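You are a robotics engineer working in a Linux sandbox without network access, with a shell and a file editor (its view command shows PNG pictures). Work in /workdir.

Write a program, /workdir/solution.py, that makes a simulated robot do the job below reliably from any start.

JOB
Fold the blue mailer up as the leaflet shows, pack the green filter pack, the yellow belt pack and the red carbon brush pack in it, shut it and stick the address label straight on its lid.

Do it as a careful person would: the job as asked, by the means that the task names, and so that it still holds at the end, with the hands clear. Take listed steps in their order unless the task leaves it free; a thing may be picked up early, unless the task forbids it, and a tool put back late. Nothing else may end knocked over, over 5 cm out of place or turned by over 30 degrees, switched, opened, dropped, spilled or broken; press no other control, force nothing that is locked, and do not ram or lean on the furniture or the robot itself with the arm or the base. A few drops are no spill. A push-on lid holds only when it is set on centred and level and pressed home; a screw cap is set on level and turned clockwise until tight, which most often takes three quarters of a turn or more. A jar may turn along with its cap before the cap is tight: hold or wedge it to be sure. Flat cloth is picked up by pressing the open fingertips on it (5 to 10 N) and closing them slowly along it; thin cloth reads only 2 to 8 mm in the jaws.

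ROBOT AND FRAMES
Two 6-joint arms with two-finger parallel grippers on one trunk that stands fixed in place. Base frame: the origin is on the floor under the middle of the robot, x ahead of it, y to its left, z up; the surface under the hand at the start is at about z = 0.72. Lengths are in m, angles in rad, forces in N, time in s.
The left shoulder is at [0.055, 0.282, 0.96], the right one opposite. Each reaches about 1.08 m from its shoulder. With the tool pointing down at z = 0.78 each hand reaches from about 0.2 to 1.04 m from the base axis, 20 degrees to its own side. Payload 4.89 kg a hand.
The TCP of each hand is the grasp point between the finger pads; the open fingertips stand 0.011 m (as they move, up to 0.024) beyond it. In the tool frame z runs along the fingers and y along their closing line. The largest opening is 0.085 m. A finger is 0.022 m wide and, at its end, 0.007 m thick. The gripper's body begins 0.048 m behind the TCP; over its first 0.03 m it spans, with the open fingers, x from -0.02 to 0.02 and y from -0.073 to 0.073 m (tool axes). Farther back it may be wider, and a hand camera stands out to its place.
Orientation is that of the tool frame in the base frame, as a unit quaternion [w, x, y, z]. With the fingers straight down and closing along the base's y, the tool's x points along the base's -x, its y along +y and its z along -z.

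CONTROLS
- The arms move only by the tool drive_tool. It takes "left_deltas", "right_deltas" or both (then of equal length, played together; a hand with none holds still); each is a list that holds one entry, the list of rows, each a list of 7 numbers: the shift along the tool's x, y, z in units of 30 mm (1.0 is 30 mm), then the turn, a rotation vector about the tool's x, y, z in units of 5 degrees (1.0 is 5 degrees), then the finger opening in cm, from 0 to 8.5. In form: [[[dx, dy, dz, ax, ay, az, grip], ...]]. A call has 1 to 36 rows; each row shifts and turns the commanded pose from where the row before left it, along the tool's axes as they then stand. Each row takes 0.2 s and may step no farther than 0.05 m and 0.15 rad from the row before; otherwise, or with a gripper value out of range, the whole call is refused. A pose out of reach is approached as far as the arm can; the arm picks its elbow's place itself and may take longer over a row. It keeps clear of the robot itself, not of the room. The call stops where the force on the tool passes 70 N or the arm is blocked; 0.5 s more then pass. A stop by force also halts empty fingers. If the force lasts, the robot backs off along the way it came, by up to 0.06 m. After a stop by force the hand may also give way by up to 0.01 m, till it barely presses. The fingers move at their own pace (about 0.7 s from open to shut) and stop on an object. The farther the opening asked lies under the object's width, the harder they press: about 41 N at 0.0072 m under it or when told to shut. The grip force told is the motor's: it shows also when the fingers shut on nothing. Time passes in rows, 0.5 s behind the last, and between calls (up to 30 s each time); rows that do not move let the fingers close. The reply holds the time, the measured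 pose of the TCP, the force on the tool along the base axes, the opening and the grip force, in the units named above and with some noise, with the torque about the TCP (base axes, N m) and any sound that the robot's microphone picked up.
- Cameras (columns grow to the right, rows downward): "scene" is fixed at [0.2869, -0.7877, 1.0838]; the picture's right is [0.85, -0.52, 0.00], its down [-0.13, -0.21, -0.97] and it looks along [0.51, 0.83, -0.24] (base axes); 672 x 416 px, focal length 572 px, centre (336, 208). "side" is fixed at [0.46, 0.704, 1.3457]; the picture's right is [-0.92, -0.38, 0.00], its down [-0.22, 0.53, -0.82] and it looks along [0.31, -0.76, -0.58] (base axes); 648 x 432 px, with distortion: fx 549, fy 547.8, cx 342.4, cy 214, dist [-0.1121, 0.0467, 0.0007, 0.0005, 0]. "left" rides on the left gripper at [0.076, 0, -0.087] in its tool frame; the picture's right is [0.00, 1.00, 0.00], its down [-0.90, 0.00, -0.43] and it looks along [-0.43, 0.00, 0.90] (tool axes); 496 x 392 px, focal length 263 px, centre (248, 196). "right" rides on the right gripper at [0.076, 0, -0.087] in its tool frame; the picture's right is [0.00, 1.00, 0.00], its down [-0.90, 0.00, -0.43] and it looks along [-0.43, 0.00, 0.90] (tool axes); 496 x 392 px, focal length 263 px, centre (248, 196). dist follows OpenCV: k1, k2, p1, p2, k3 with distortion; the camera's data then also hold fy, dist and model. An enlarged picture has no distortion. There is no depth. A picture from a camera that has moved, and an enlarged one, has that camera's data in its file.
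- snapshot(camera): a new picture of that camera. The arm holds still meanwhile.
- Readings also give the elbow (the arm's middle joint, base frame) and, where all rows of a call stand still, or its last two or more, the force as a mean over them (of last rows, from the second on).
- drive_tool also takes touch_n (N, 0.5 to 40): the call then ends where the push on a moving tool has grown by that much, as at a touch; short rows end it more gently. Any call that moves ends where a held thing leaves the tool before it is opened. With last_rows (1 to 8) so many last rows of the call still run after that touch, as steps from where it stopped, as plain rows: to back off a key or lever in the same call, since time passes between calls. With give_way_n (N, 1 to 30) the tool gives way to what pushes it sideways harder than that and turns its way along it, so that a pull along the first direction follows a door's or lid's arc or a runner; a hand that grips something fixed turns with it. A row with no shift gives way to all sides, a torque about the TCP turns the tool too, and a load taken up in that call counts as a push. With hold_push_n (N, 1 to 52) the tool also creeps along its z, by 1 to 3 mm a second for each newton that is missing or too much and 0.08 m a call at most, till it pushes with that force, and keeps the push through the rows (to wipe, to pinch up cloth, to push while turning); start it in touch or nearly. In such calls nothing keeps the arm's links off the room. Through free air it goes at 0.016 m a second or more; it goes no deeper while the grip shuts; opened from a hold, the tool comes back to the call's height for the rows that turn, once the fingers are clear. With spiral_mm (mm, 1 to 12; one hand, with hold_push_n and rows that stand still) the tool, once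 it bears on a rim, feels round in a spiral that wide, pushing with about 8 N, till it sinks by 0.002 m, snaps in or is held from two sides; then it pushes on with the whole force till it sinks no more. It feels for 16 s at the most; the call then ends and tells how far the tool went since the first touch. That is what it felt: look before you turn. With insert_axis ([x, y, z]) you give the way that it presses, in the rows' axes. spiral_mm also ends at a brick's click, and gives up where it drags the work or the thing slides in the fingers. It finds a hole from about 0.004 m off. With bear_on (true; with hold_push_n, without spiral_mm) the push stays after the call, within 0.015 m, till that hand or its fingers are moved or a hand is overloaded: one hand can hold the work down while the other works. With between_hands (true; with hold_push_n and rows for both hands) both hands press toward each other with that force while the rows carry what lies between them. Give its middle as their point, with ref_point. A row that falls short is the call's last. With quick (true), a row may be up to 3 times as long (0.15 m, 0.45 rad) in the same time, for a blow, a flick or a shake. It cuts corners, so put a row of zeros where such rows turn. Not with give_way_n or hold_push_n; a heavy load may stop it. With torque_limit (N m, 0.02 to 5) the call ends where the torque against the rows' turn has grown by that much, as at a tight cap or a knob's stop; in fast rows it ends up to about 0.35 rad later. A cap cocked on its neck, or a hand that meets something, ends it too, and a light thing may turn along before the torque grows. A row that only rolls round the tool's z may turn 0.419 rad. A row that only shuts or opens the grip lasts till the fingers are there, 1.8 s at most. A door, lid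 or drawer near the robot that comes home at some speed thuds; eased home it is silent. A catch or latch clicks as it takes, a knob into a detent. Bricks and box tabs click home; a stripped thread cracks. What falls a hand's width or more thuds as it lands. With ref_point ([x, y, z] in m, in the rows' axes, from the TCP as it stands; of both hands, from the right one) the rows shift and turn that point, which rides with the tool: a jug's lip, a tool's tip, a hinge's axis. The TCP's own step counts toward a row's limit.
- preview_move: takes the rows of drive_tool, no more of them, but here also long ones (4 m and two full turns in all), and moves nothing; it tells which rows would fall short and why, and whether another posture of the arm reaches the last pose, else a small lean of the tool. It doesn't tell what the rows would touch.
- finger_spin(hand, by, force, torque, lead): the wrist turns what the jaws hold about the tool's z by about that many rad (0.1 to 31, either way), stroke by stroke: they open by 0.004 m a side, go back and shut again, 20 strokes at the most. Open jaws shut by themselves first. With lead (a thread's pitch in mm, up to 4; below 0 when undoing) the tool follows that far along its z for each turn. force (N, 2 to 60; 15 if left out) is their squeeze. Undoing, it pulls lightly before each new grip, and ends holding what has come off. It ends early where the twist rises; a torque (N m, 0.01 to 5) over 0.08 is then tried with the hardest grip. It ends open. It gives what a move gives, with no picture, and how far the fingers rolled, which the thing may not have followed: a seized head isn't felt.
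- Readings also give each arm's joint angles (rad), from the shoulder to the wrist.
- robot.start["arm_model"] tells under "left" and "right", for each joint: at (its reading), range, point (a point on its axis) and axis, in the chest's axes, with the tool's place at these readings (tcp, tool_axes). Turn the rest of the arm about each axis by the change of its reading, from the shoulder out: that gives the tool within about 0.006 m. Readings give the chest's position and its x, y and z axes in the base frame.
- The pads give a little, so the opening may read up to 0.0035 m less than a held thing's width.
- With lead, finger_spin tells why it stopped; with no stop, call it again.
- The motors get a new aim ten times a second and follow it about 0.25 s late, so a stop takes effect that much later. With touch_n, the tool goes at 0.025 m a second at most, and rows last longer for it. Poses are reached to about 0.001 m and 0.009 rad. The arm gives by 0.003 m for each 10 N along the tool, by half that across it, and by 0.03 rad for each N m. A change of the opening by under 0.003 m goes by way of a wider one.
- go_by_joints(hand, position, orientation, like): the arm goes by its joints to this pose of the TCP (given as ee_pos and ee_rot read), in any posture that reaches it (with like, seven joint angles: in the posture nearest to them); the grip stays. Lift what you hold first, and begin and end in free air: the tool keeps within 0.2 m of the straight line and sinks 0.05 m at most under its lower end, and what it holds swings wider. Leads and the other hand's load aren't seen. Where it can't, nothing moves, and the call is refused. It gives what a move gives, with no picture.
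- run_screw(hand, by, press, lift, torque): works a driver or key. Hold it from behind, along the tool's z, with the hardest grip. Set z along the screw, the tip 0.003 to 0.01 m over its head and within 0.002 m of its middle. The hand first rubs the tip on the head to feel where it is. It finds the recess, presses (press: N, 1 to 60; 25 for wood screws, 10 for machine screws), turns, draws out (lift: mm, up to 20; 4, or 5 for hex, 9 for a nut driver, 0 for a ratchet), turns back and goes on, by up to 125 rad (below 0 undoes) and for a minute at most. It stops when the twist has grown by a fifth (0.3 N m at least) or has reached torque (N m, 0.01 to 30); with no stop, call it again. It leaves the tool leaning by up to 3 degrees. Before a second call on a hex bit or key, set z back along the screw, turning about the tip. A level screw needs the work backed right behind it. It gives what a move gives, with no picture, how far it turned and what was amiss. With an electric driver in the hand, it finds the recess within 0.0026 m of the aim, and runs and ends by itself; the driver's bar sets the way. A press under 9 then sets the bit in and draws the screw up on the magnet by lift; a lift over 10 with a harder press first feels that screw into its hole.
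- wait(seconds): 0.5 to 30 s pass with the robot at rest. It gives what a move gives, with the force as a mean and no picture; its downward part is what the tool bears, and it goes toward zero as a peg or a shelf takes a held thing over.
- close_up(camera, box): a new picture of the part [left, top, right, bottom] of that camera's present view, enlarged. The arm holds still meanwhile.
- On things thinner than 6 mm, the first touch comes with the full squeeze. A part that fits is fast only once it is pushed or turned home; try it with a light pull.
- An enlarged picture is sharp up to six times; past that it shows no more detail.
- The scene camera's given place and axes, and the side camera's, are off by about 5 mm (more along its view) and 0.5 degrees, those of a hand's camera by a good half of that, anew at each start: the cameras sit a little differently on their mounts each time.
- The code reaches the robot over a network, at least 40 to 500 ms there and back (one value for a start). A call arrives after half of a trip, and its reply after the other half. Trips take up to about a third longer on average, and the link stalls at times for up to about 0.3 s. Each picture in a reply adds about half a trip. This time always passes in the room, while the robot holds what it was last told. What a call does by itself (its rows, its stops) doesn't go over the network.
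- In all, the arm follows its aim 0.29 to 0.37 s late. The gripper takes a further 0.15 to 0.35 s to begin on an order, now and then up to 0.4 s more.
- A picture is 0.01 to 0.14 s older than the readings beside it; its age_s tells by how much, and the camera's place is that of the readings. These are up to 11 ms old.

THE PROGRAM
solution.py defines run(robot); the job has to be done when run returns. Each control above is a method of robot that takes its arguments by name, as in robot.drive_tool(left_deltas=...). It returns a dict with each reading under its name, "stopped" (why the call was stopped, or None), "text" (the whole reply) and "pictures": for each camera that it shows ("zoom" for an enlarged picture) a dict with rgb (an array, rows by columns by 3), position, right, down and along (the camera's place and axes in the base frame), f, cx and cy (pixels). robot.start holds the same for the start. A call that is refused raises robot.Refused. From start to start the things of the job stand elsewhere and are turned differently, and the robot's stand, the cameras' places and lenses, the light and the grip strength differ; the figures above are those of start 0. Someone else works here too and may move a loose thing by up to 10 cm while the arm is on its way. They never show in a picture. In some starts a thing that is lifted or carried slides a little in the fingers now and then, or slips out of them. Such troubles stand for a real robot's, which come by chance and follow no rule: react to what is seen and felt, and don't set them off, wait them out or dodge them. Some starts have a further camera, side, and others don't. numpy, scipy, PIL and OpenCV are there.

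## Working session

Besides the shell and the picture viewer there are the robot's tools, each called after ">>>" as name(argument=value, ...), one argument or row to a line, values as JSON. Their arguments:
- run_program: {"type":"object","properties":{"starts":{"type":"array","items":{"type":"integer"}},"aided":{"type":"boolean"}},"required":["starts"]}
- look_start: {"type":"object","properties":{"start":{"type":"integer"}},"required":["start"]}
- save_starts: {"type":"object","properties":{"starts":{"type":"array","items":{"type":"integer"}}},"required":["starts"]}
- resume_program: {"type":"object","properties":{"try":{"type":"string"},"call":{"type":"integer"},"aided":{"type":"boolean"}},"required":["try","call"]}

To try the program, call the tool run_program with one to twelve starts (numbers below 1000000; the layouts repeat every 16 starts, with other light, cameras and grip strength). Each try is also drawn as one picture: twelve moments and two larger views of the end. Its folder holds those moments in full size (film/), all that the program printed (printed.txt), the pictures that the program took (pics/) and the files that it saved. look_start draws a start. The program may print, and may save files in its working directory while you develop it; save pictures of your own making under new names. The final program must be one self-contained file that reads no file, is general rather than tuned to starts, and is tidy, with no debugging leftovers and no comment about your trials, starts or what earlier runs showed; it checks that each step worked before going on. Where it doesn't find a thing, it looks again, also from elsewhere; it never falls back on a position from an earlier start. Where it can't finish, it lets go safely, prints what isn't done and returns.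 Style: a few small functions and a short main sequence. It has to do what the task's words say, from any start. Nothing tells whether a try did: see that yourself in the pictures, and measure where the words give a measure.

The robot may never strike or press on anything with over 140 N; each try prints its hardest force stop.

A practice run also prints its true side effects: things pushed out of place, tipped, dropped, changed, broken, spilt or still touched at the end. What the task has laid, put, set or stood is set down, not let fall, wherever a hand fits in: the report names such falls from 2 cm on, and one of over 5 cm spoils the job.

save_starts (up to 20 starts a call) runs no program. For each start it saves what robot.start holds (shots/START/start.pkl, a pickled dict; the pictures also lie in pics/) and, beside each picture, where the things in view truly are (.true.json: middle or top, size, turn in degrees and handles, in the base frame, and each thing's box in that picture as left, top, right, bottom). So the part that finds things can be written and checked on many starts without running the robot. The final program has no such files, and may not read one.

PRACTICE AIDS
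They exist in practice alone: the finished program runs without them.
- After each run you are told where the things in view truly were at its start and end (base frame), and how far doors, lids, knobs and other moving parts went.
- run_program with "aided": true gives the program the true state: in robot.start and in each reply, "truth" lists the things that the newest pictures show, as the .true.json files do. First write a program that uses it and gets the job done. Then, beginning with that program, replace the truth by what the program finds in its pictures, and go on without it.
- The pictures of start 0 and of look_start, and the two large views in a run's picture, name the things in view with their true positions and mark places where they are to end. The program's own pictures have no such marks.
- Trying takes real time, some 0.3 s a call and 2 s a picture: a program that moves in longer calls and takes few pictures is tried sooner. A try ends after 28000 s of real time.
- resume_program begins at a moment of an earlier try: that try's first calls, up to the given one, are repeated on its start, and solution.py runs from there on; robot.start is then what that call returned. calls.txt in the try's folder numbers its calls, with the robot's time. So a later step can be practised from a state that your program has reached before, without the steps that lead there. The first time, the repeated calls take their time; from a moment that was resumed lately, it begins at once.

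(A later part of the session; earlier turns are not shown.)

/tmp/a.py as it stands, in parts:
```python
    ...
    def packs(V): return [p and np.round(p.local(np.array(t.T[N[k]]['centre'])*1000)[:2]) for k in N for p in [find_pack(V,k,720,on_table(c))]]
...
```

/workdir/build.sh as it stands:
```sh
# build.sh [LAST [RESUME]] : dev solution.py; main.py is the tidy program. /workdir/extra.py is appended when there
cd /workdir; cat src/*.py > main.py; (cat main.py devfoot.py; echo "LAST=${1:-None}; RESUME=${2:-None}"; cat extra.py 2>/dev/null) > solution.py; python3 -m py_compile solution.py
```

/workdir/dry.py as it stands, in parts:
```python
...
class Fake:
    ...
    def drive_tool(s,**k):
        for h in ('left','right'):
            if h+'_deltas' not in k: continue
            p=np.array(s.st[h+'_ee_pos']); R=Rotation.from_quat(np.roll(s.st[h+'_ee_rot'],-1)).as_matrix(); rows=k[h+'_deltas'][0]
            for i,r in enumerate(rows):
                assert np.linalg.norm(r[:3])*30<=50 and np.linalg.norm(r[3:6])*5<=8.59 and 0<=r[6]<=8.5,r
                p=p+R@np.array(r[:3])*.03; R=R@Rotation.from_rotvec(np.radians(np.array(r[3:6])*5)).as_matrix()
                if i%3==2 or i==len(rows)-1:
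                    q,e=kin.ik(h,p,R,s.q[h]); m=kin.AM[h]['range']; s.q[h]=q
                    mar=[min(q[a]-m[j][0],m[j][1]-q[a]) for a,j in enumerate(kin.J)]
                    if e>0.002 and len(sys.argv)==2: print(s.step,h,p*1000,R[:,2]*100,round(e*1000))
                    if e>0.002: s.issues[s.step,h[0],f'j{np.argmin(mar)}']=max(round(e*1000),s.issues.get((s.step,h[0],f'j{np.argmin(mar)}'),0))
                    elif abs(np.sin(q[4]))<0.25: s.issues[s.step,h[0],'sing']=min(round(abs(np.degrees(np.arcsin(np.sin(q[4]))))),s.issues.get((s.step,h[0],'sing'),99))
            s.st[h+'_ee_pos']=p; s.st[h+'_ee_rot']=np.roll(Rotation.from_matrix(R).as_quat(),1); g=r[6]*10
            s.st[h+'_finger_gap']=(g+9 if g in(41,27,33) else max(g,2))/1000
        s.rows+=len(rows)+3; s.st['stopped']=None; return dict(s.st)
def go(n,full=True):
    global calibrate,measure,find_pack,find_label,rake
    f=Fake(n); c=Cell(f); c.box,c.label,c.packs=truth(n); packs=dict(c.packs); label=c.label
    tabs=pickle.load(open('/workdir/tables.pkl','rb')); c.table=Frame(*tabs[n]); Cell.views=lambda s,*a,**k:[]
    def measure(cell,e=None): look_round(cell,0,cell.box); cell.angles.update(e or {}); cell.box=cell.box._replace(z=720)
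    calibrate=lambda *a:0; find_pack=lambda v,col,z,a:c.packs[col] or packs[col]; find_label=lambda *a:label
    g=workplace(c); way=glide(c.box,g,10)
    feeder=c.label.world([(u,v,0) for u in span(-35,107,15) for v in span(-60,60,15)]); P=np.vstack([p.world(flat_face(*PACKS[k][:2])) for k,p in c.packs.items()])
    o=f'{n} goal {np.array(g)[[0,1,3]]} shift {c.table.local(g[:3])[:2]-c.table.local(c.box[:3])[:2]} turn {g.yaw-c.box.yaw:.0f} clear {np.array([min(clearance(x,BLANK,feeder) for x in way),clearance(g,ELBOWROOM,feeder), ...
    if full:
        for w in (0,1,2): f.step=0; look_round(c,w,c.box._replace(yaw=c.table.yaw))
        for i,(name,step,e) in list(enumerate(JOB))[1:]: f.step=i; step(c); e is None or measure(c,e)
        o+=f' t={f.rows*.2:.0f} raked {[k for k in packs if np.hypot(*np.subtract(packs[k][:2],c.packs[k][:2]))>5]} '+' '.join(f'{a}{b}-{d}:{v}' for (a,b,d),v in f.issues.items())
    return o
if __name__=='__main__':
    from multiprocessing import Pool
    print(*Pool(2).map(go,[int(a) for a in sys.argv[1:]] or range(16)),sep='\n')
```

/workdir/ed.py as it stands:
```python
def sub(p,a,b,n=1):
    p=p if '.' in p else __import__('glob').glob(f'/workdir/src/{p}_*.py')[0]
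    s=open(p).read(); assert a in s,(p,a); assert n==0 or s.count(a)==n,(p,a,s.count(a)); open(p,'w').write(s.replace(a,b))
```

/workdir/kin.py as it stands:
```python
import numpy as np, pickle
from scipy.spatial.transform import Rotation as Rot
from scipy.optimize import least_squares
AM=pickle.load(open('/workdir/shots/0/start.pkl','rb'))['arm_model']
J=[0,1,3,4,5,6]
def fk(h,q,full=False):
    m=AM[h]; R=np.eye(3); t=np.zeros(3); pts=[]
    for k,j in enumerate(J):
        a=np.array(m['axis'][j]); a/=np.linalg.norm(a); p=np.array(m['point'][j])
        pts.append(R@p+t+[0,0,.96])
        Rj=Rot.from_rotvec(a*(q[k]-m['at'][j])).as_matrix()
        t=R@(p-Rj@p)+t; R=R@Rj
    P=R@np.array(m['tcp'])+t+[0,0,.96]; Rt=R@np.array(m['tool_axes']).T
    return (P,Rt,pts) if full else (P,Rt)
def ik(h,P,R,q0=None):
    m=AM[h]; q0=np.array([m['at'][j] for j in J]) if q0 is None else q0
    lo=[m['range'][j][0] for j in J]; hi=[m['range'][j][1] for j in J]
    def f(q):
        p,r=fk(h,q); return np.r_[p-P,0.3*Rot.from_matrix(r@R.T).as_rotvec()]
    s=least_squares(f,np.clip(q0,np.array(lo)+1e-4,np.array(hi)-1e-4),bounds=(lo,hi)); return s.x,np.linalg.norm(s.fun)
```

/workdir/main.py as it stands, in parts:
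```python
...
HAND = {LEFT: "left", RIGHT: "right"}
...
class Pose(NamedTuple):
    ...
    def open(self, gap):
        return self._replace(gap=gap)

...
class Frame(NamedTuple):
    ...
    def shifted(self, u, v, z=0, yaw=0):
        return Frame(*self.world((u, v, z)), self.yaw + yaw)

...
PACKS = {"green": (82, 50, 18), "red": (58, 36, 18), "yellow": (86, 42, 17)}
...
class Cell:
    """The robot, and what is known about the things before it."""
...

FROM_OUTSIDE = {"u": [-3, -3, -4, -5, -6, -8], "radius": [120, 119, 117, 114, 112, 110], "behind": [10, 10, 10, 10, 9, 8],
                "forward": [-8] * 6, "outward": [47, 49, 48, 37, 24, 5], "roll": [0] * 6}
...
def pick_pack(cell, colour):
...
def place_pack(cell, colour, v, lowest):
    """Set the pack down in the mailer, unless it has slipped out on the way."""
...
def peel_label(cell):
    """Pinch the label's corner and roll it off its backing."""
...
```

```bash
cd /workdir && python3 - <<'EOF'
from ed import sub
sub('f','[120, 119, 117, 114, 112, 110]','[120, 118, 115, 112, 110, 110]')
s=open('dry.py').read()
s=s.replace("        s.rows+=len(rows)+3;","        s.gaps()\n        s.rows+=len(rows)+3;")
s=s.replace("                    mar=[","                    s.gaps(); mar=[")
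s=s.replace("def go(n,full=True):",'''    def gaps(s):
        C={}
        for h in ('left','right'):
            P,R,pts=kin.fk(h,s.q[h],True); pts=pts+[P-R[:,2]*0.1]; C[h]=np.vstack([np.linspace(a,b,12) for a,b in zip(pts[1:],pts[2:])])
        d=np.linalg.norm(C['left'][:,None]-C['right'][None],axis=2).min()*1000
        s.near[s.step]=min(s.near.get(s.step,999),d)
        for h in C: b=np.hypot(*C[h][24:,:2].T).min()*1000; s.near[s.step,'body']=min(s.near.get((s.step,'body'),999),b)
def go(n,full=True):''')
s=s.replace("global calibrate,measure,find_pack,find_label,rake","global calibrate,measure,find_pack,find_label,rake,refine,check_pinch,packs_inside,label_on_lid,sample,holds,press_lid")
s=s.replace("Cell.views=lambda s,*a,**k:[]","Cell.views=lambda s,*a,**k:[type('V',(),dict(mask=lambda s,c:[0],project=lambda s,p:0))()]*len(a)")
s=s.replace("find_label=lambda *a:label","find_label=lambda *a:None if sys._getframe(1).f_lineno>peel_label.__code__.co_firstlineno+12 else label; refine=lambda *a:(0,1); check_pinch=lambda *a:0; sample=lambda *a:np.ones(1); label_on_lid=lambda c:c.box.shifted(0,-18,66); holds=lambda *a:True\n    Cell.gap=lambda s,side:9 if sys._getframe(1).f_code.co_name=='pinch_side' else float(1000*s.reading[HAND[side]+'_finger_gap'])")
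s=s.replace("f.step=i; step(c); e is None or measure(c,e)","""
            f.step=i
            if i==9:
                for col in sorted(PACKS,key=lambda k:c.packs[k].x): pick_pack(c,col); place_pack(c,col,0,8)
            else: step(c)
            e is None or measure(c,e)
            if i==6: c.angles['back']=75
        o+=' near '+' '.join(f'{k}:{v:.0f}' for k,v in f.near.items() if v<(290 if isinstance(k,tuple) else 200))""")
s=s.replace("if e>0.002 and len(sys.argv)==2: print","if e>0.002 and len(sys.argv)==-2: print")
open('dry.py','w').write(s)
EOF
./build.sh; time python3 dry.py 2>&1 | cut -c1-330
```

```text
0 goal [647.  -1.  -5.] shift [-29.  40.] turn -3 clear [45. 10. 11. 11.] near 2:184 (2, 'body'):265 5:174 6:174 7:163 8:163 13:156 16:153 17:101 t=512 raked [] 
1 goal [696. -33.   4.] shift [-45. -20.] turn -16 clear [17. 28.  8. 29.] near 2:184 5:174 6:174 7:163 8:163 13:156 16:153 17:112 t=515 raked [] 
2 goal [692.  68.   0.] shift [-53.  10.] turn 37 clear [44. 19.  2.  8.] near 2:184 5:174 6:174 7:163 8:163 13:156 16:153 17:99 t=533 raked ['red'] 
3 goal [650.   6.  -0.] shift [-61. -20.] turn 24 clear [27. 93. 15. 51.] near 2:184 (2, 'body'):277 5:174 6:174 7:163 8:163 13:156 16:153 17:105 t=527 raked ['yellow'] 
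4 goal [641. -55.   0.] shift [-43.  20.] turn -6 clear [115. 111.  21.  31.] near 2:184 5:174 6:174 7:163 8:163 13:156 16:153 17:111 t=523 raked ['red'] 
5 goal [645. -43.   0.] shift [-71.  60.] turn 0 clear [ 3. 10.  9. 16.] near 2:184 5:174 6:174 7:163 8:163 13:156 16:153 17:110 t=529 raked ['red'] 
6 goal [646.  -4.   0.] shift [-105.  -50.] turn 38 clear [10. 21.  6. 24.] near 2:184 (2, 'body'):280 5:174 6:174 7:163 8:163 13:156 16:153 17:107 t=517 raked [] 
7 goal [599. 120.  -0.] shift [-97.  60.] turn -10 clear [ 5. 10. 15. 15.] near 2:184 (2, 'body'):214 5:174 6:174 7:163 (7, 'body'):282 8:163 (12, 'body'):288 13:156 16:153 (16, 'body'):281 17:97 (17, 'body'):281 t=515 raked [] 
8 goal [742.   5.   0.] shift [-21. -50.] turn 6 clear [49. 89. 73. 98.] near 2:184 5:174 6:174 7:163 8:163 13:156 16:153 17:103 t=523 raked ['yellow'] 12r-j2:6
9 goal [700. -63.   0.] shift [-27. -10.] turn 9 clear [78. 31. 18. 31.] near 2:184 5:174 6:174 7:163 8:163 13:156 16:153 17:109 t=526 raked ['red'] 
10 goal [694. -10.   0.] shift [-25. -30.] turn 20 clear [ 79. 126.  25.  25.] near 2:184 5:174 6:174 7:163 8:163 13:156 16:153 17:106 t=515 raked [] 
11 goal [ 609. -117.   40.] shift [-35.  20.] turn 27 clear [51. 19. 22. 22.] near 2:184 5:174 6:174 7:155 8:163 13:156 14:186 16:153 17:138 t=526 raked [] 
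12 goal [ 556. -208.   40.] shift [-47. -20.] turn 6 clear [16. 47. 26. 30.] near 2:184 5:174 (5, 'body'):234 6:174 7:147 8:160 (8, 'body'):232 (9, 'body'):254 10:197 (10, 'body'):229 13:156 14:172 16:153 17:138 t=522 raked [] 
13 goal [689. -52.  -1.] shift [-67. -50.] turn 10 clear [24. 40.  0. 51.] near 2:184 5:174 6:174 7:163 8:163 13:156 16:153 17:107 t=515 raked [] 
14 goal [641. 148.  -5.] shift [-91.  50.] turn -21 clear [ 6. 11. 14. 14.] near 2:184 (2, 'body'):253 5:174 6:174 7:163 8:163 13:156 16:153 17:87 t=519 raked [] 
15 goal [700. -86.  -5.] shift [-13. -30.] turn -16 clear [41. 15.  9. 25.] near 2:184 5:174 6:174 7:163 8:163 13:156 16:153 17:105 t=532 raked ['red', 'yellow'] 
real	1m16.362s
user	2m26.627s
sys	0m0.184s
```

```bash
cd /workdir && ls && wc -l src/*.py && cat build.sh && cat sm.sh
```

```text
__pycache__
base.py
build.sh
dev.py
devfoot.py
dry.py
ed.py
exp.py
extra.py
geo.py
kin.py
last.sh
lay.py
main.py
mont.py
off.py
ortho0.png
paths.py
pics
proto.py
runs
sheet.sh
shots
sm.sh
solution.py
src
start0
steps.py
summ.py
t_ear.py
t_ear2.py
t_house.py
t_lab.py
t_lab2.py
t_meas.py
t_roll.py
t_start.py
t_tuck.py
tables.pkl
tail.sh
top.py
  197 src/a_base.py
  227 src/b_vision.py
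  103 src/c_motion.py
   84 src/d_survey.py
   71 src/e_slide.py
  259 src/f_fold.py
  149 src/g_pack.py
  104 src/h_shut.py
   81 src/i_label.py
   74 src/z_main.py
 1349 total
# build.sh [LAST [RESUME]] : dev solution.py; main.py is the tidy program. /workdir/extra.py is appended when there
cd /workdir; cat src/*.py > main.py; (cat main.py devfoot.py; echo "LAST=${1:-None}; RESUME=${2:-None}"; cat extra.py 2>/dev/null) > solution.py; python3 -m py_compile solution.py
# sm.sh run [from-step]: short summary of a batch; ALL=1 also shows plain measure lines
for R in /workdir/runs/$1_*; do echo == $(basename $R); sed -n "/STEP ${2:-0} /,\$p" $R/log.txt | grep -E "STEP|measure |FAILED|Trouble|Error|heard|stopped|NOTE|leant|reach" | grep -vE "(place_pack|press_lid).*as much as|^#[^;]*[0-9] stopped in row [0-9]+ \(\w+ hand\): the held thing left the tool;[^;]*$|heard: click, click$|gave up" | sed -E 's/^STEP ([0-9]+) .*/S\1/; s/   measure / /; s/ z 7[12][0-9.]+//; s/ +/ /g; s/hand out of reach, approached as far as the arm can/OOR/' | awk -v all=$ALL '/^S[0-9]/{s=$0; next} /^ 0\.[789][0-9] moved \[ ?-?[0-6]\.[0-9]? +-?[0-6]\.[0-9]? ?\]/&&!all&&!bad{next} /^#/{if($3==last)next; last=$3} /NOTE/{bad=1} /^ 0\./{bad=0} {print s, $0}' | cut -c1-${W:-190}; grep STEP $R/log.txt | tail -1; done
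```

```bash
cd /workdir && cat src/a_base.py src/b_vision.py
```

```text
"""Fold the blue mailer, pack it, shut it and stick the address label on its lid.

Lengths are in mm, angles in degrees. A pose is that of the fingertips. Unless another frame
is given it is in the mailer's frame: origin on the table under the middle of its floor,
u toward the lid, v to the left, z up. A side is +1 for left and -1 for right.
"""
import re
from contextlib import suppress
from functools import partial
from typing import NamedTuple

import cv2
import numpy as np
from scipy.ndimage import map_coordinates
from scipy.spatial.transform import Rotation

LEFT, RIGHT = 1, -1
SIDES = (LEFT, RIGHT)
HAND = {LEFT: "left", RIGHT: "right"}
TABLE_HEIGHT = 720.0
ramp = np.interp


class Trouble(Exception):
    """A step has not worked."""


# ---------------------------------------------------------------- geometry

def vec(*values):
    return np.array(values, float)


def sin(angle):
    return np.sin(np.radians(angle))


def cos(angle):
    return np.cos(np.radians(angle))


def rot_u(a):
    return np.array([[1, 0, 0], [0, cos(a), -sin(a)], [0, sin(a), cos(a)]])


def rot_v(a):
    return np.array([[cos(a), 0, sin(a)], [0, 1, 0], [-sin(a), 0, cos(a)]])


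def rot_z(a):
    return np.array([[cos(a), -sin(a), 0], [sin(a), cos(a), 0], [0, 0, 1]])


def wrap(angle, period=360):
    return (angle + period / 2) % period - period / 2


def span(start, end, step):
    return np.linspace(start, end, int(np.ceil(abs(end - start) / step)) + 1)


def lean(u=0, v=0, roll=0):
    """Tool axes: fingers down, rolled about the vertical, the wrist leaning toward +u and +v."""
    return rot_u(-v) @ rot_v(u) @ rot_z(roll) @ np.diag([-1.0, 1.0, -1.0])


def finger_reach(gap):
    """How far the fingertips stand beyond the TCP."""
    return ramp(gap, [0, 20, 40, 60, 85], [23.8, 23.8, 22.4, 19, 10.7])


class Pose(NamedTuple):
    tip: np.ndarray
    axes: np.ndarray
    gap: float = 0
    step: float = 45  # the longest row on the way here

    def by(self, u, v, z):
        return self._replace(tip=self.tip + (u, v, z))

    def back(self, length):
        return self._replace(tip=self.tip - length * self.axes[:, 2])

    def open(self, gap):
        return self._replace(gap=gap)

    def slow(self, step):
        return self._replace(step=step)

    def turned(self, centre, turn):
        return self._replace(tip=centre + turn @ (self.tip - centre), axes=turn @ self.axes)

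    def tcp(self):
        return self.back(finger_reach(self.gap)).tip


class Frame(NamedTuple):
    """An upright frame, given in the robot's base frame."""
    x: float
    y: float
    z: float
    yaw: float

    def world(self, points):
        return np.asarray(points) @ rot_z(self.yaw).T + self[:3]

    def local(self, points):
        return (np.asarray(points) - self[:3]) @ rot_z(self.yaw)

    def shifted(self, u, v, z=0, yaw=0):
        return Frame(*self.world((u, v, z)), self.yaw + yaw)

    def world_pose(self, pose):
        return pose._replace(tip=self.world(pose.tip), axes=rot_z(self.yaw) @ pose.axes)

    def local_pose(self, pose):
        return pose._replace(tip=self.local(pose.tip), axes=rot_z(-self.yaw) @ pose.axes)


# ---------------------------------------------------------------- the things of the job

CARD = 3.0
WALL_U, WALL_V, RIM = 53.7, 98.5, 66.7  # creases round the floor, height of the walls
PACKS = {"green": (82, 50, 18), "red": (58, 36, 18), "yellow": (86, 42, 17)}
LABEL, FEEDER, FEEDER_OFFSET = (70, 90), (118, 120, 75), 48


def rectangle(u0, u1, v0, v1):
    return [(u0, v0), (u1, v0), (u1, v1), (u0, v1)]


def anticlockwise(outline):
    points = np.array(outline, np.float32)
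    points = points if cv2.contourArea(points, oriented=True) > 0 else points[::-1]
    return np.c_[points, np.zeros(len(points))]


def cut_blank():
    """Each panel of the flat blank: its parent, its crease (0: at u, 1: at v), its outline."""
    ear = np.array([(57.3, 95.7), (57.3, 141), (61, 144.7), (99, 144.7), (113.5, 120), (114.7, 95.7)])
    wing = np.array([(120, 87.5), (126, 105), (137, 120), (163, 142.5), (194.5, 142.5), (214, 87.5)])
    tuck = [(221.5, -83), (261, -83), (274, -78), (279, -65), (279, 65), (274, 78), (261, 83), (221.5, 83)]
    panels = {"floor": (None, 0, 0, rectangle(-WALL_U, WALL_U, -WALL_V, WALL_V)),
              "front": ("floor", 0, -WALL_U, rectangle(-116.7, -WALL_U, -95.7, 95.7)),
              "back": ("floor", 0, WALL_U, rectangle(WALL_U, 117.5, -95.7, 95.7)),
              "lid": ("back", 0, 117.5, rectangle(117.5, 221.5, -87.5, 87.5)),
              "tuck": ("lid", 0, 221.5, tuck)}
    for s, name in HAND.items():
        panels[name + " front ear"] = ("front", 1, s * 95.7, ear * (-1, s))
        panels[name + " back ear"] = ("back", 1, s * 95.7, ear * (1, s))
        panels[name + " wing"] = ("lid", 1, s * 87.5, wing * (1, s))
        panels[name + " outer"] = ("floor", 1, s * WALL_V, rectangle(-55.3, 55.3, s * WALL_V, s * 162.2))
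        panels[name + " top"] = (name + " outer", 1, s * 162.2, rectangle(-51, 51, s * 162.2, s * 168.8))
        panels[name + " inner"] = (name + " top", 1, s * 168.8, rectangle(-48.3, 48.3, s * 168.8, s * 230.5))
    return {name: (*panel[:3], anticlockwise(panel[3])) for name, panel in panels.items()}


PANELS = cut_blank()


def folded(angles):
    """Turn and shift that bring each panel's middle plane from the flat blank to its place."""
    places = {None: (np.eye(3), vec(0, 0, CARD / 2))}
    for name, (parent, axis, at, _) in PANELS.items():
        angle = angles.get(name, 0) * np.sign(at)
        turn, pivot = rot_u(angle) if axis else rot_v(-angle), np.eye(3)[axis] * at
        outer, shift = places[parent]
        places[name] = outer @ turn, outer @ (pivot - turn @ pivot) + shift
    return places


def mailer_faces(angles):
    places, half = folded(angles), vec(0, 0, CARD / 2)
    return [face @ places[name][0].T + places[name][1] for name, (*_, outline) in PANELS.items()
            for face in (outline + half, outline[::-1] - half)]


def flat_face(length, width):
    return anticlockwise(rectangle(-length / 2, length / 2, -width / 2, width / 2))


def block_faces(length, width, height):
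    foot = flat_face(length, width)
    top = foot + (0, 0, height)
    return [top] + [np.array([foot[i - 1], foot[i], top[i], top[i - 1]]) for i in range(4)]


def gripper_parts(gap):
    """Corners of convex pieces that enclose the two fingers and the body, from the fingertips."""
    def piece(sections):
        return np.array([(x, y, -h) for xs, ys, h in sections for x in xs for y in ys])
    inner, pad, link = gap / 2 - 1, (-12, 12), (-21, 21)
    parts = [piece([(pad, (inner, inner + 10), -2), (pad, (inner, inner + 18), 8), (pad, (inner, inner + 20), 42)]),
             piece([(link, (inner - 3, 36 + 0.42 * gap), 36), (link, (0, 66 + 0.13 * gap), 66), (link, (0, 70), 108)])]
    return parts + [part * (1, -1, 1) for part in parts] + [piece([((-56, 101), (-45, 45), h) for h in (88, 320)])]


# ---------------------------------------------------------------- vision

COLOURS = {  # hue, how far off it may be, least and most saturation, least value
    "blue": (218, 22, 0.3, 1, 0.08), "green": (135, 45, 0.22, 1, 0.1), "red": (0, 15, 0.4, 1, 0.15),
    "yellow": (49, 12, 0.6, 1, 0.25), "white": (0, 180, 0, 0.2, 0.5)}
MOUNT_SPREAD = vec(3, 3, 3, 0.3, 0.3, 0.3)
COARSE = 6


def contours(mask):
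    return cv2.findContours(mask, cv2.RETR_EXTERNAL, cv2.CHAIN_APPROX_SIMPLE)[0]


def closed(mask):
    return cv2.morphologyEx(mask.astype(np.uint8), cv2.MORPH_CLOSE, cv2.getStructuringElement(cv2.MORPH_ELLIPSE, (9, 9)))


def with_glare(mask, glare):
    """Convex patches of the mask, each joined by the glare that borders on it."""
    joined = closed(mask | (glare & (cv2.distanceTransform(1 - mask, cv2.DIST_L2, 3) < 120)))
    count, labels = cv2.connectedComponents(joined)
    coloured = np.bincount(labels[mask > 0], minlength=count) > 100 + 0.1 * np.bincount(labels.ravel())
    filled = np.zeros_like(mask)
    for contour in contours(coloured[labels].astype(np.uint8)):
        cv2.fillConvexPoly(filled, cv2.convexHull(contour), 1)
    return filled


class View:
    """A hand camera's picture at twice its size, with what the grippers hide marked off."""

    def __init__(self, picture, side, mount, hands):
        self.side, self.mount = side, mount
        self.place = 1000 * np.array(picture["position"], float)
        self.axes = np.array([picture[key] for key in ("right", "down", "along")], float)
        self.focal, self.centre = 2 * picture["f"], 2 * vec(picture["cx"], picture["cy"]) - 0.5
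        smooth = cv2.GaussianBlur(picture["rgb"].astype(np.float32) / 255, (0, 0), 0.6)
        self.rgb = cv2.resize(smooth, None, fx=2, fy=2)
        self.hsv = cv2.cvtColor(self.rgb, cv2.COLOR_RGB2HSV)
        self.seen = np.ones(self.rgb.shape[:2], np.uint8)
        for owner, pose in hands.items():
            for part in gripper_parts(pose.gap)[:4 if owner == side else None]:
                corners = self.project(pose.tip + part @ pose.axes.T).clip(-9999, 9999).astype(np.int32)
                cv2.fillConvexPoly(self.seen, cv2.convexHull(corners), 0)
        self.seen = cv2.erode(self.seen, np.ones((13, 13), np.uint8), borderValue=0)
        self.maps = {}

    def camera(self, mount=None):
        """Place and axes, put right for the way the camera sits on its mount."""
        mount = self.mount if mount is None else mount
        return self.place + mount[:3] @ self.axes, Rotation.from_rotvec(np.radians(mount[3:])).as_matrix() @ self.axes

    def project(self, points, mount=None):
        place, axes = self.camera(mount)
        local = (points - place) @ axes.T
        return self.centre + self.focal * local[:, :2] / np.maximum(local[:, 2:], 10)

    def on_level(self, pixels, z):
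        place, axes = self.camera()
        rays = np.c_[(pixels - self.centre) / self.focal, np.ones(len(pixels))] @ axes
        return place + rays * (z - place[2]) / np.minimum(rays[:, 2:], -0.05)

    def mask(self, colour):
        """Where the colour is, the distance to its border, and a coarse vote for or against it."""
        if colour not in self.maps:
            hue, slack, pale, strong, dark = COLOURS[colour]
            h, s, v = cv2.split(self.hsv)
            mask = closed((abs(wrap(h - hue)) <= slack) & (s >= pale) & (s <= strong) & (v >= dark))
            if colour in PACKS:
                mask = with_glare(mask, (v > 0.85) & ((s < 0.15) | (abs(wrap(h - hue - 5)) <= 0.7 * slack)))
            elif colour == "white":
                cv2.drawContours(mask, contours(mask), -1, 1, -1)
            border = cv2.distanceTransform(1 - mask, cv2.DIST_L2, 5) - cv2.distanceTransform(mask, cv2.DIST_L2, 5)
            vote = cv2.blur((2.0 * mask - 1) * self.seen, (COARSE, COARSE))[::COARSE, ::COARSE]
            self.maps[colour] = mask, cv2.GaussianBlur(border, (0, 0), 1), vote
        return self.maps[colour]

    def patches(self, colour, z):
        """Middle, area and direction of each patch of the colour, taken to lie at the height z."""
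        for contour in contours(self.mask(colour)[0] * self.seen):
            if cv2.contourArea(contour) > 150:
                outline = self.on_level(contour[:, 0], z)[:, :2].astype(np.float32)
                middle, _, angle = cv2.minAreaRect(outline)
                yield middle, cv2.contourArea(outline), angle

    def draw(self, faces, shrink=1):
        """Silhouette of the faces, their corners in the picture, and which of them look this way."""
        corners = np.split(self.project(np.vstack(faces)), np.cumsum([len(face) for face in faces])[:-1])
        facing = [cv2.contourArea(polygon.astype(np.float32), oriented=True) < 0 for polygon in corners]
        canvas = np.zeros_like(self.seen[::shrink, ::shrink])
        for polygon, shown in zip(corners, facing):
            if shown:
                cv2.fillPoly(canvas, [(polygon * 16 / shrink).astype(np.int32)], 1, shift=4)
        return canvas, corners, facing

    def outline(self, faces):
        """Weights that turn the faces' corners into points along the seen part of the silhouette."""
        canvas, corners, facing = self.draw(faces)
        first, weights = 0, []
        for polygon, shown in zip(corners, facing):
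            for i in range(len(polygon) * shown):
                edge = polygon[i] - polygon[i - 1]
                length = np.hypot(*edge)
                share = (np.arange(4, min(length, 2000) - 3, 8) / max(length, 1))[:, None]
                points = polygon[i - 1] + share * edge
                beyond = sum(sample(canvas, points + vec(-edge[1], edge[0]) / max(length, 1) * out) for out in (3, 7, 11))
                share = share[(beyond == 0) & (sample(self.seen, points) > 0)]
                rows = np.zeros((len(share), sum(map(len, faces))))
                rows[:, [first + i, first + (i - 1) % len(polygon)]] = np.hstack([share, 1 - share])
                weights.append(rows)
            first += len(polygon)
        return np.vstack(weights + [np.zeros((0, first))])


def sample(image, pixels, order=0, beyond="constant"):
    return map_coordinates(image, pixels.T[::-1], order=order, mode=beyond)


def placed(faces):
    """A shape whose four parameters are the frame that these faces stand in."""
    return lambda x: [Frame(*x).world(face) for face in faces]


def cover(views, colour, faces):
    """Coarse pixels of the silhouette that have the colour, less those that do not."""
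    return sum((view.draw(faces, COARSE)[0] * view.mask(colour)[2]).sum() for view in views)


def climb(views, colour, shape, x, steps):
    """Step the parameters, ever more finely, while that covers the colour better."""
    x = np.array(x, float)
    best = cover(views, colour, shape(x))
    for scale in (4, 2, 1):
        moves = [sign * scale * row for row in np.diag(steps) if row.any() for sign in (1, -1)]
        for _ in range(15):
            score, k = max((cover(views, colour, shape(x + move)), k) for k, move in enumerate(moves))
            if score <= best:
                break
            best, x = score, x + moves[k]
    return best, x


def refine(views, colour, shape, x, spread, calibrate=False):
    """Fit the shape's silhouette to the colour's border; also gives the share of it that matches.

    The spread tells how far each parameter may be off. With calibrate the mounts are fitted too.
    """
    n, mounts = len(x), {view.side: view.mount for view in views} if calibrate else {}
    guess = np.concatenate([x, [0], *mounts.values()])
    spread = np.concatenate([spread, [2], *[MOUNT_SPREAD] * len(mounts)])
    x = guess.astype(float)

    def misses(x):
        corners, trial = np.vstack(shape(x[:n])), dict(zip(mounts, x[n + 1:].reshape(-1, 6)))
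        return np.concatenate([sample(view.mask(colour)[1], view.project(rim @ corners, trial.get(view.side)), 1, "nearest")
                               for view, rim in zip(views, rims)]) - x[n]

    for tolerance in (10, 5, 2.5, 1.5):
        rims = [view.outline(shape(x[:n])) for view in views]
        for _ in range(3):
            miss = misses(x)
            slopes = np.stack([(misses(x + 0.05 * row) - miss) / 0.05 for row in np.diag(spread)], 1)
            weighted = slopes.T / (1 + (miss / tolerance) ** 2) ** 2 / 9
            x -= spread * np.linalg.solve(weighted @ slopes + np.eye(len(x)), weighted @ miss + (x - guess) / spread)
    for mount, fitted in zip(mounts.values(), x[n + 1:].reshape(-1, 6)):
        mount[:] = fitted
    return x[:n], np.count_nonzero(abs(misses(x)) < 3) / max(len(miss), 12)


def find(views, colour, faces, z, areas, turns, allowed=lambda frame: True):
    """Frames, the best first, in which the faces explain a patch of the colour."""
    shape, top, found = placed(faces), z + np.vstack(faces)[:, 2].max(), []
    for view in views:
        for middle, area, angle in view.patches(colour, top):
            if areas[0] < area < areas[1] and allowed(Frame(*middle, z, angle)):
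                step = np.sqrt(areas[1]) / 60
                fits = [climb(views, colour, shape, (*middle, z, angle + turn), (step, step, 0, 2)) for turn in turns]
                found.append(max(fits, key=lambda fit: fit[0]))
    for _, x in sorted(found, key=lambda fit: -fit[0]):
        x, match = refine(views, colour, shape, x, (10, 10, 0.5, 10))
        if match > 0.55:
            yield Frame(*x[:3], wrap(x[3]))


def find_blank(views):
    return next(find(views, "blue", mailer_faces({}), TABLE_HEIGHT, (15000, 150000), range(0, 360, 45)), None)


def find_pack(views, colour, z, allowed):
    length, width, height = PACKS[colour]
    areas = (0.3 * length * width, 2.5 * length * width)
    return next(find(views, colour, block_faces(length, width, height), z, areas, (0, 90), allowed), None)


def find_label(views, z, allowed):
    """The label's frame on its feeder, u from the free edge toward the dark feeder."""
    area = LABEL[0] * LABEL[1]
    for frame in find(views, "white", [flat_face(*LABEL)], z, (0.4 * area, 1.6 * area), (0, 90), allowed):
        for label in (frame._replace(yaw=wrap(frame.yaw, 180) + turn) for turn in (0, 180)):
            top = label.world([(u, v, 0) for u in span(44, 90, 8) for v in span(-45, 45, 10)])
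            dark = [sample(view.hsv[..., 2], pixels)[sample(view.seen, pixels) > 0] < 0.4
                    for view in views for pixels in [view.project(top)]]
            if np.concatenate(dark + [np.zeros(3)]).mean() > 0.7:
                return label._replace(yaw=wrap(label.yaw))
    return None


def find_table_edge(views, box):
    """A frame on the table's edge before the blank, u pointing onto the table."""
    warmth = [np.maximum(view.rgb[..., 0] - view.rgb[..., 2], 0) for view in views]
    depths = span(-280, -40, 2)
    grid = np.array([(u, v, 0) for u in depths for v in span(-400, 400, 10)])

    def drop(turn):
        total = 0
        for view, warm in zip(views, warmth):
            pixels = view.project(box.shifted(0, 0, 0, turn).world(grid))
            wood, seen = (sample(image, pixels).reshape(len(depths), -1) for image in (warm, view.seen))
            total = total + ((wood[2:] - wood[:-2]) * seen[2:] * seen[:-2]).sum(1)
        return total.max(), depths[total.argmax() + 1], turn

    strength, depth, turn = max(map(drop, span(-48, 48, 0.5)))
    if strength < 3:
        raise Trouble("the table's edge was not found")
    return box.shifted(0, 0, 0, turn).shifted(depth, 0)
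```

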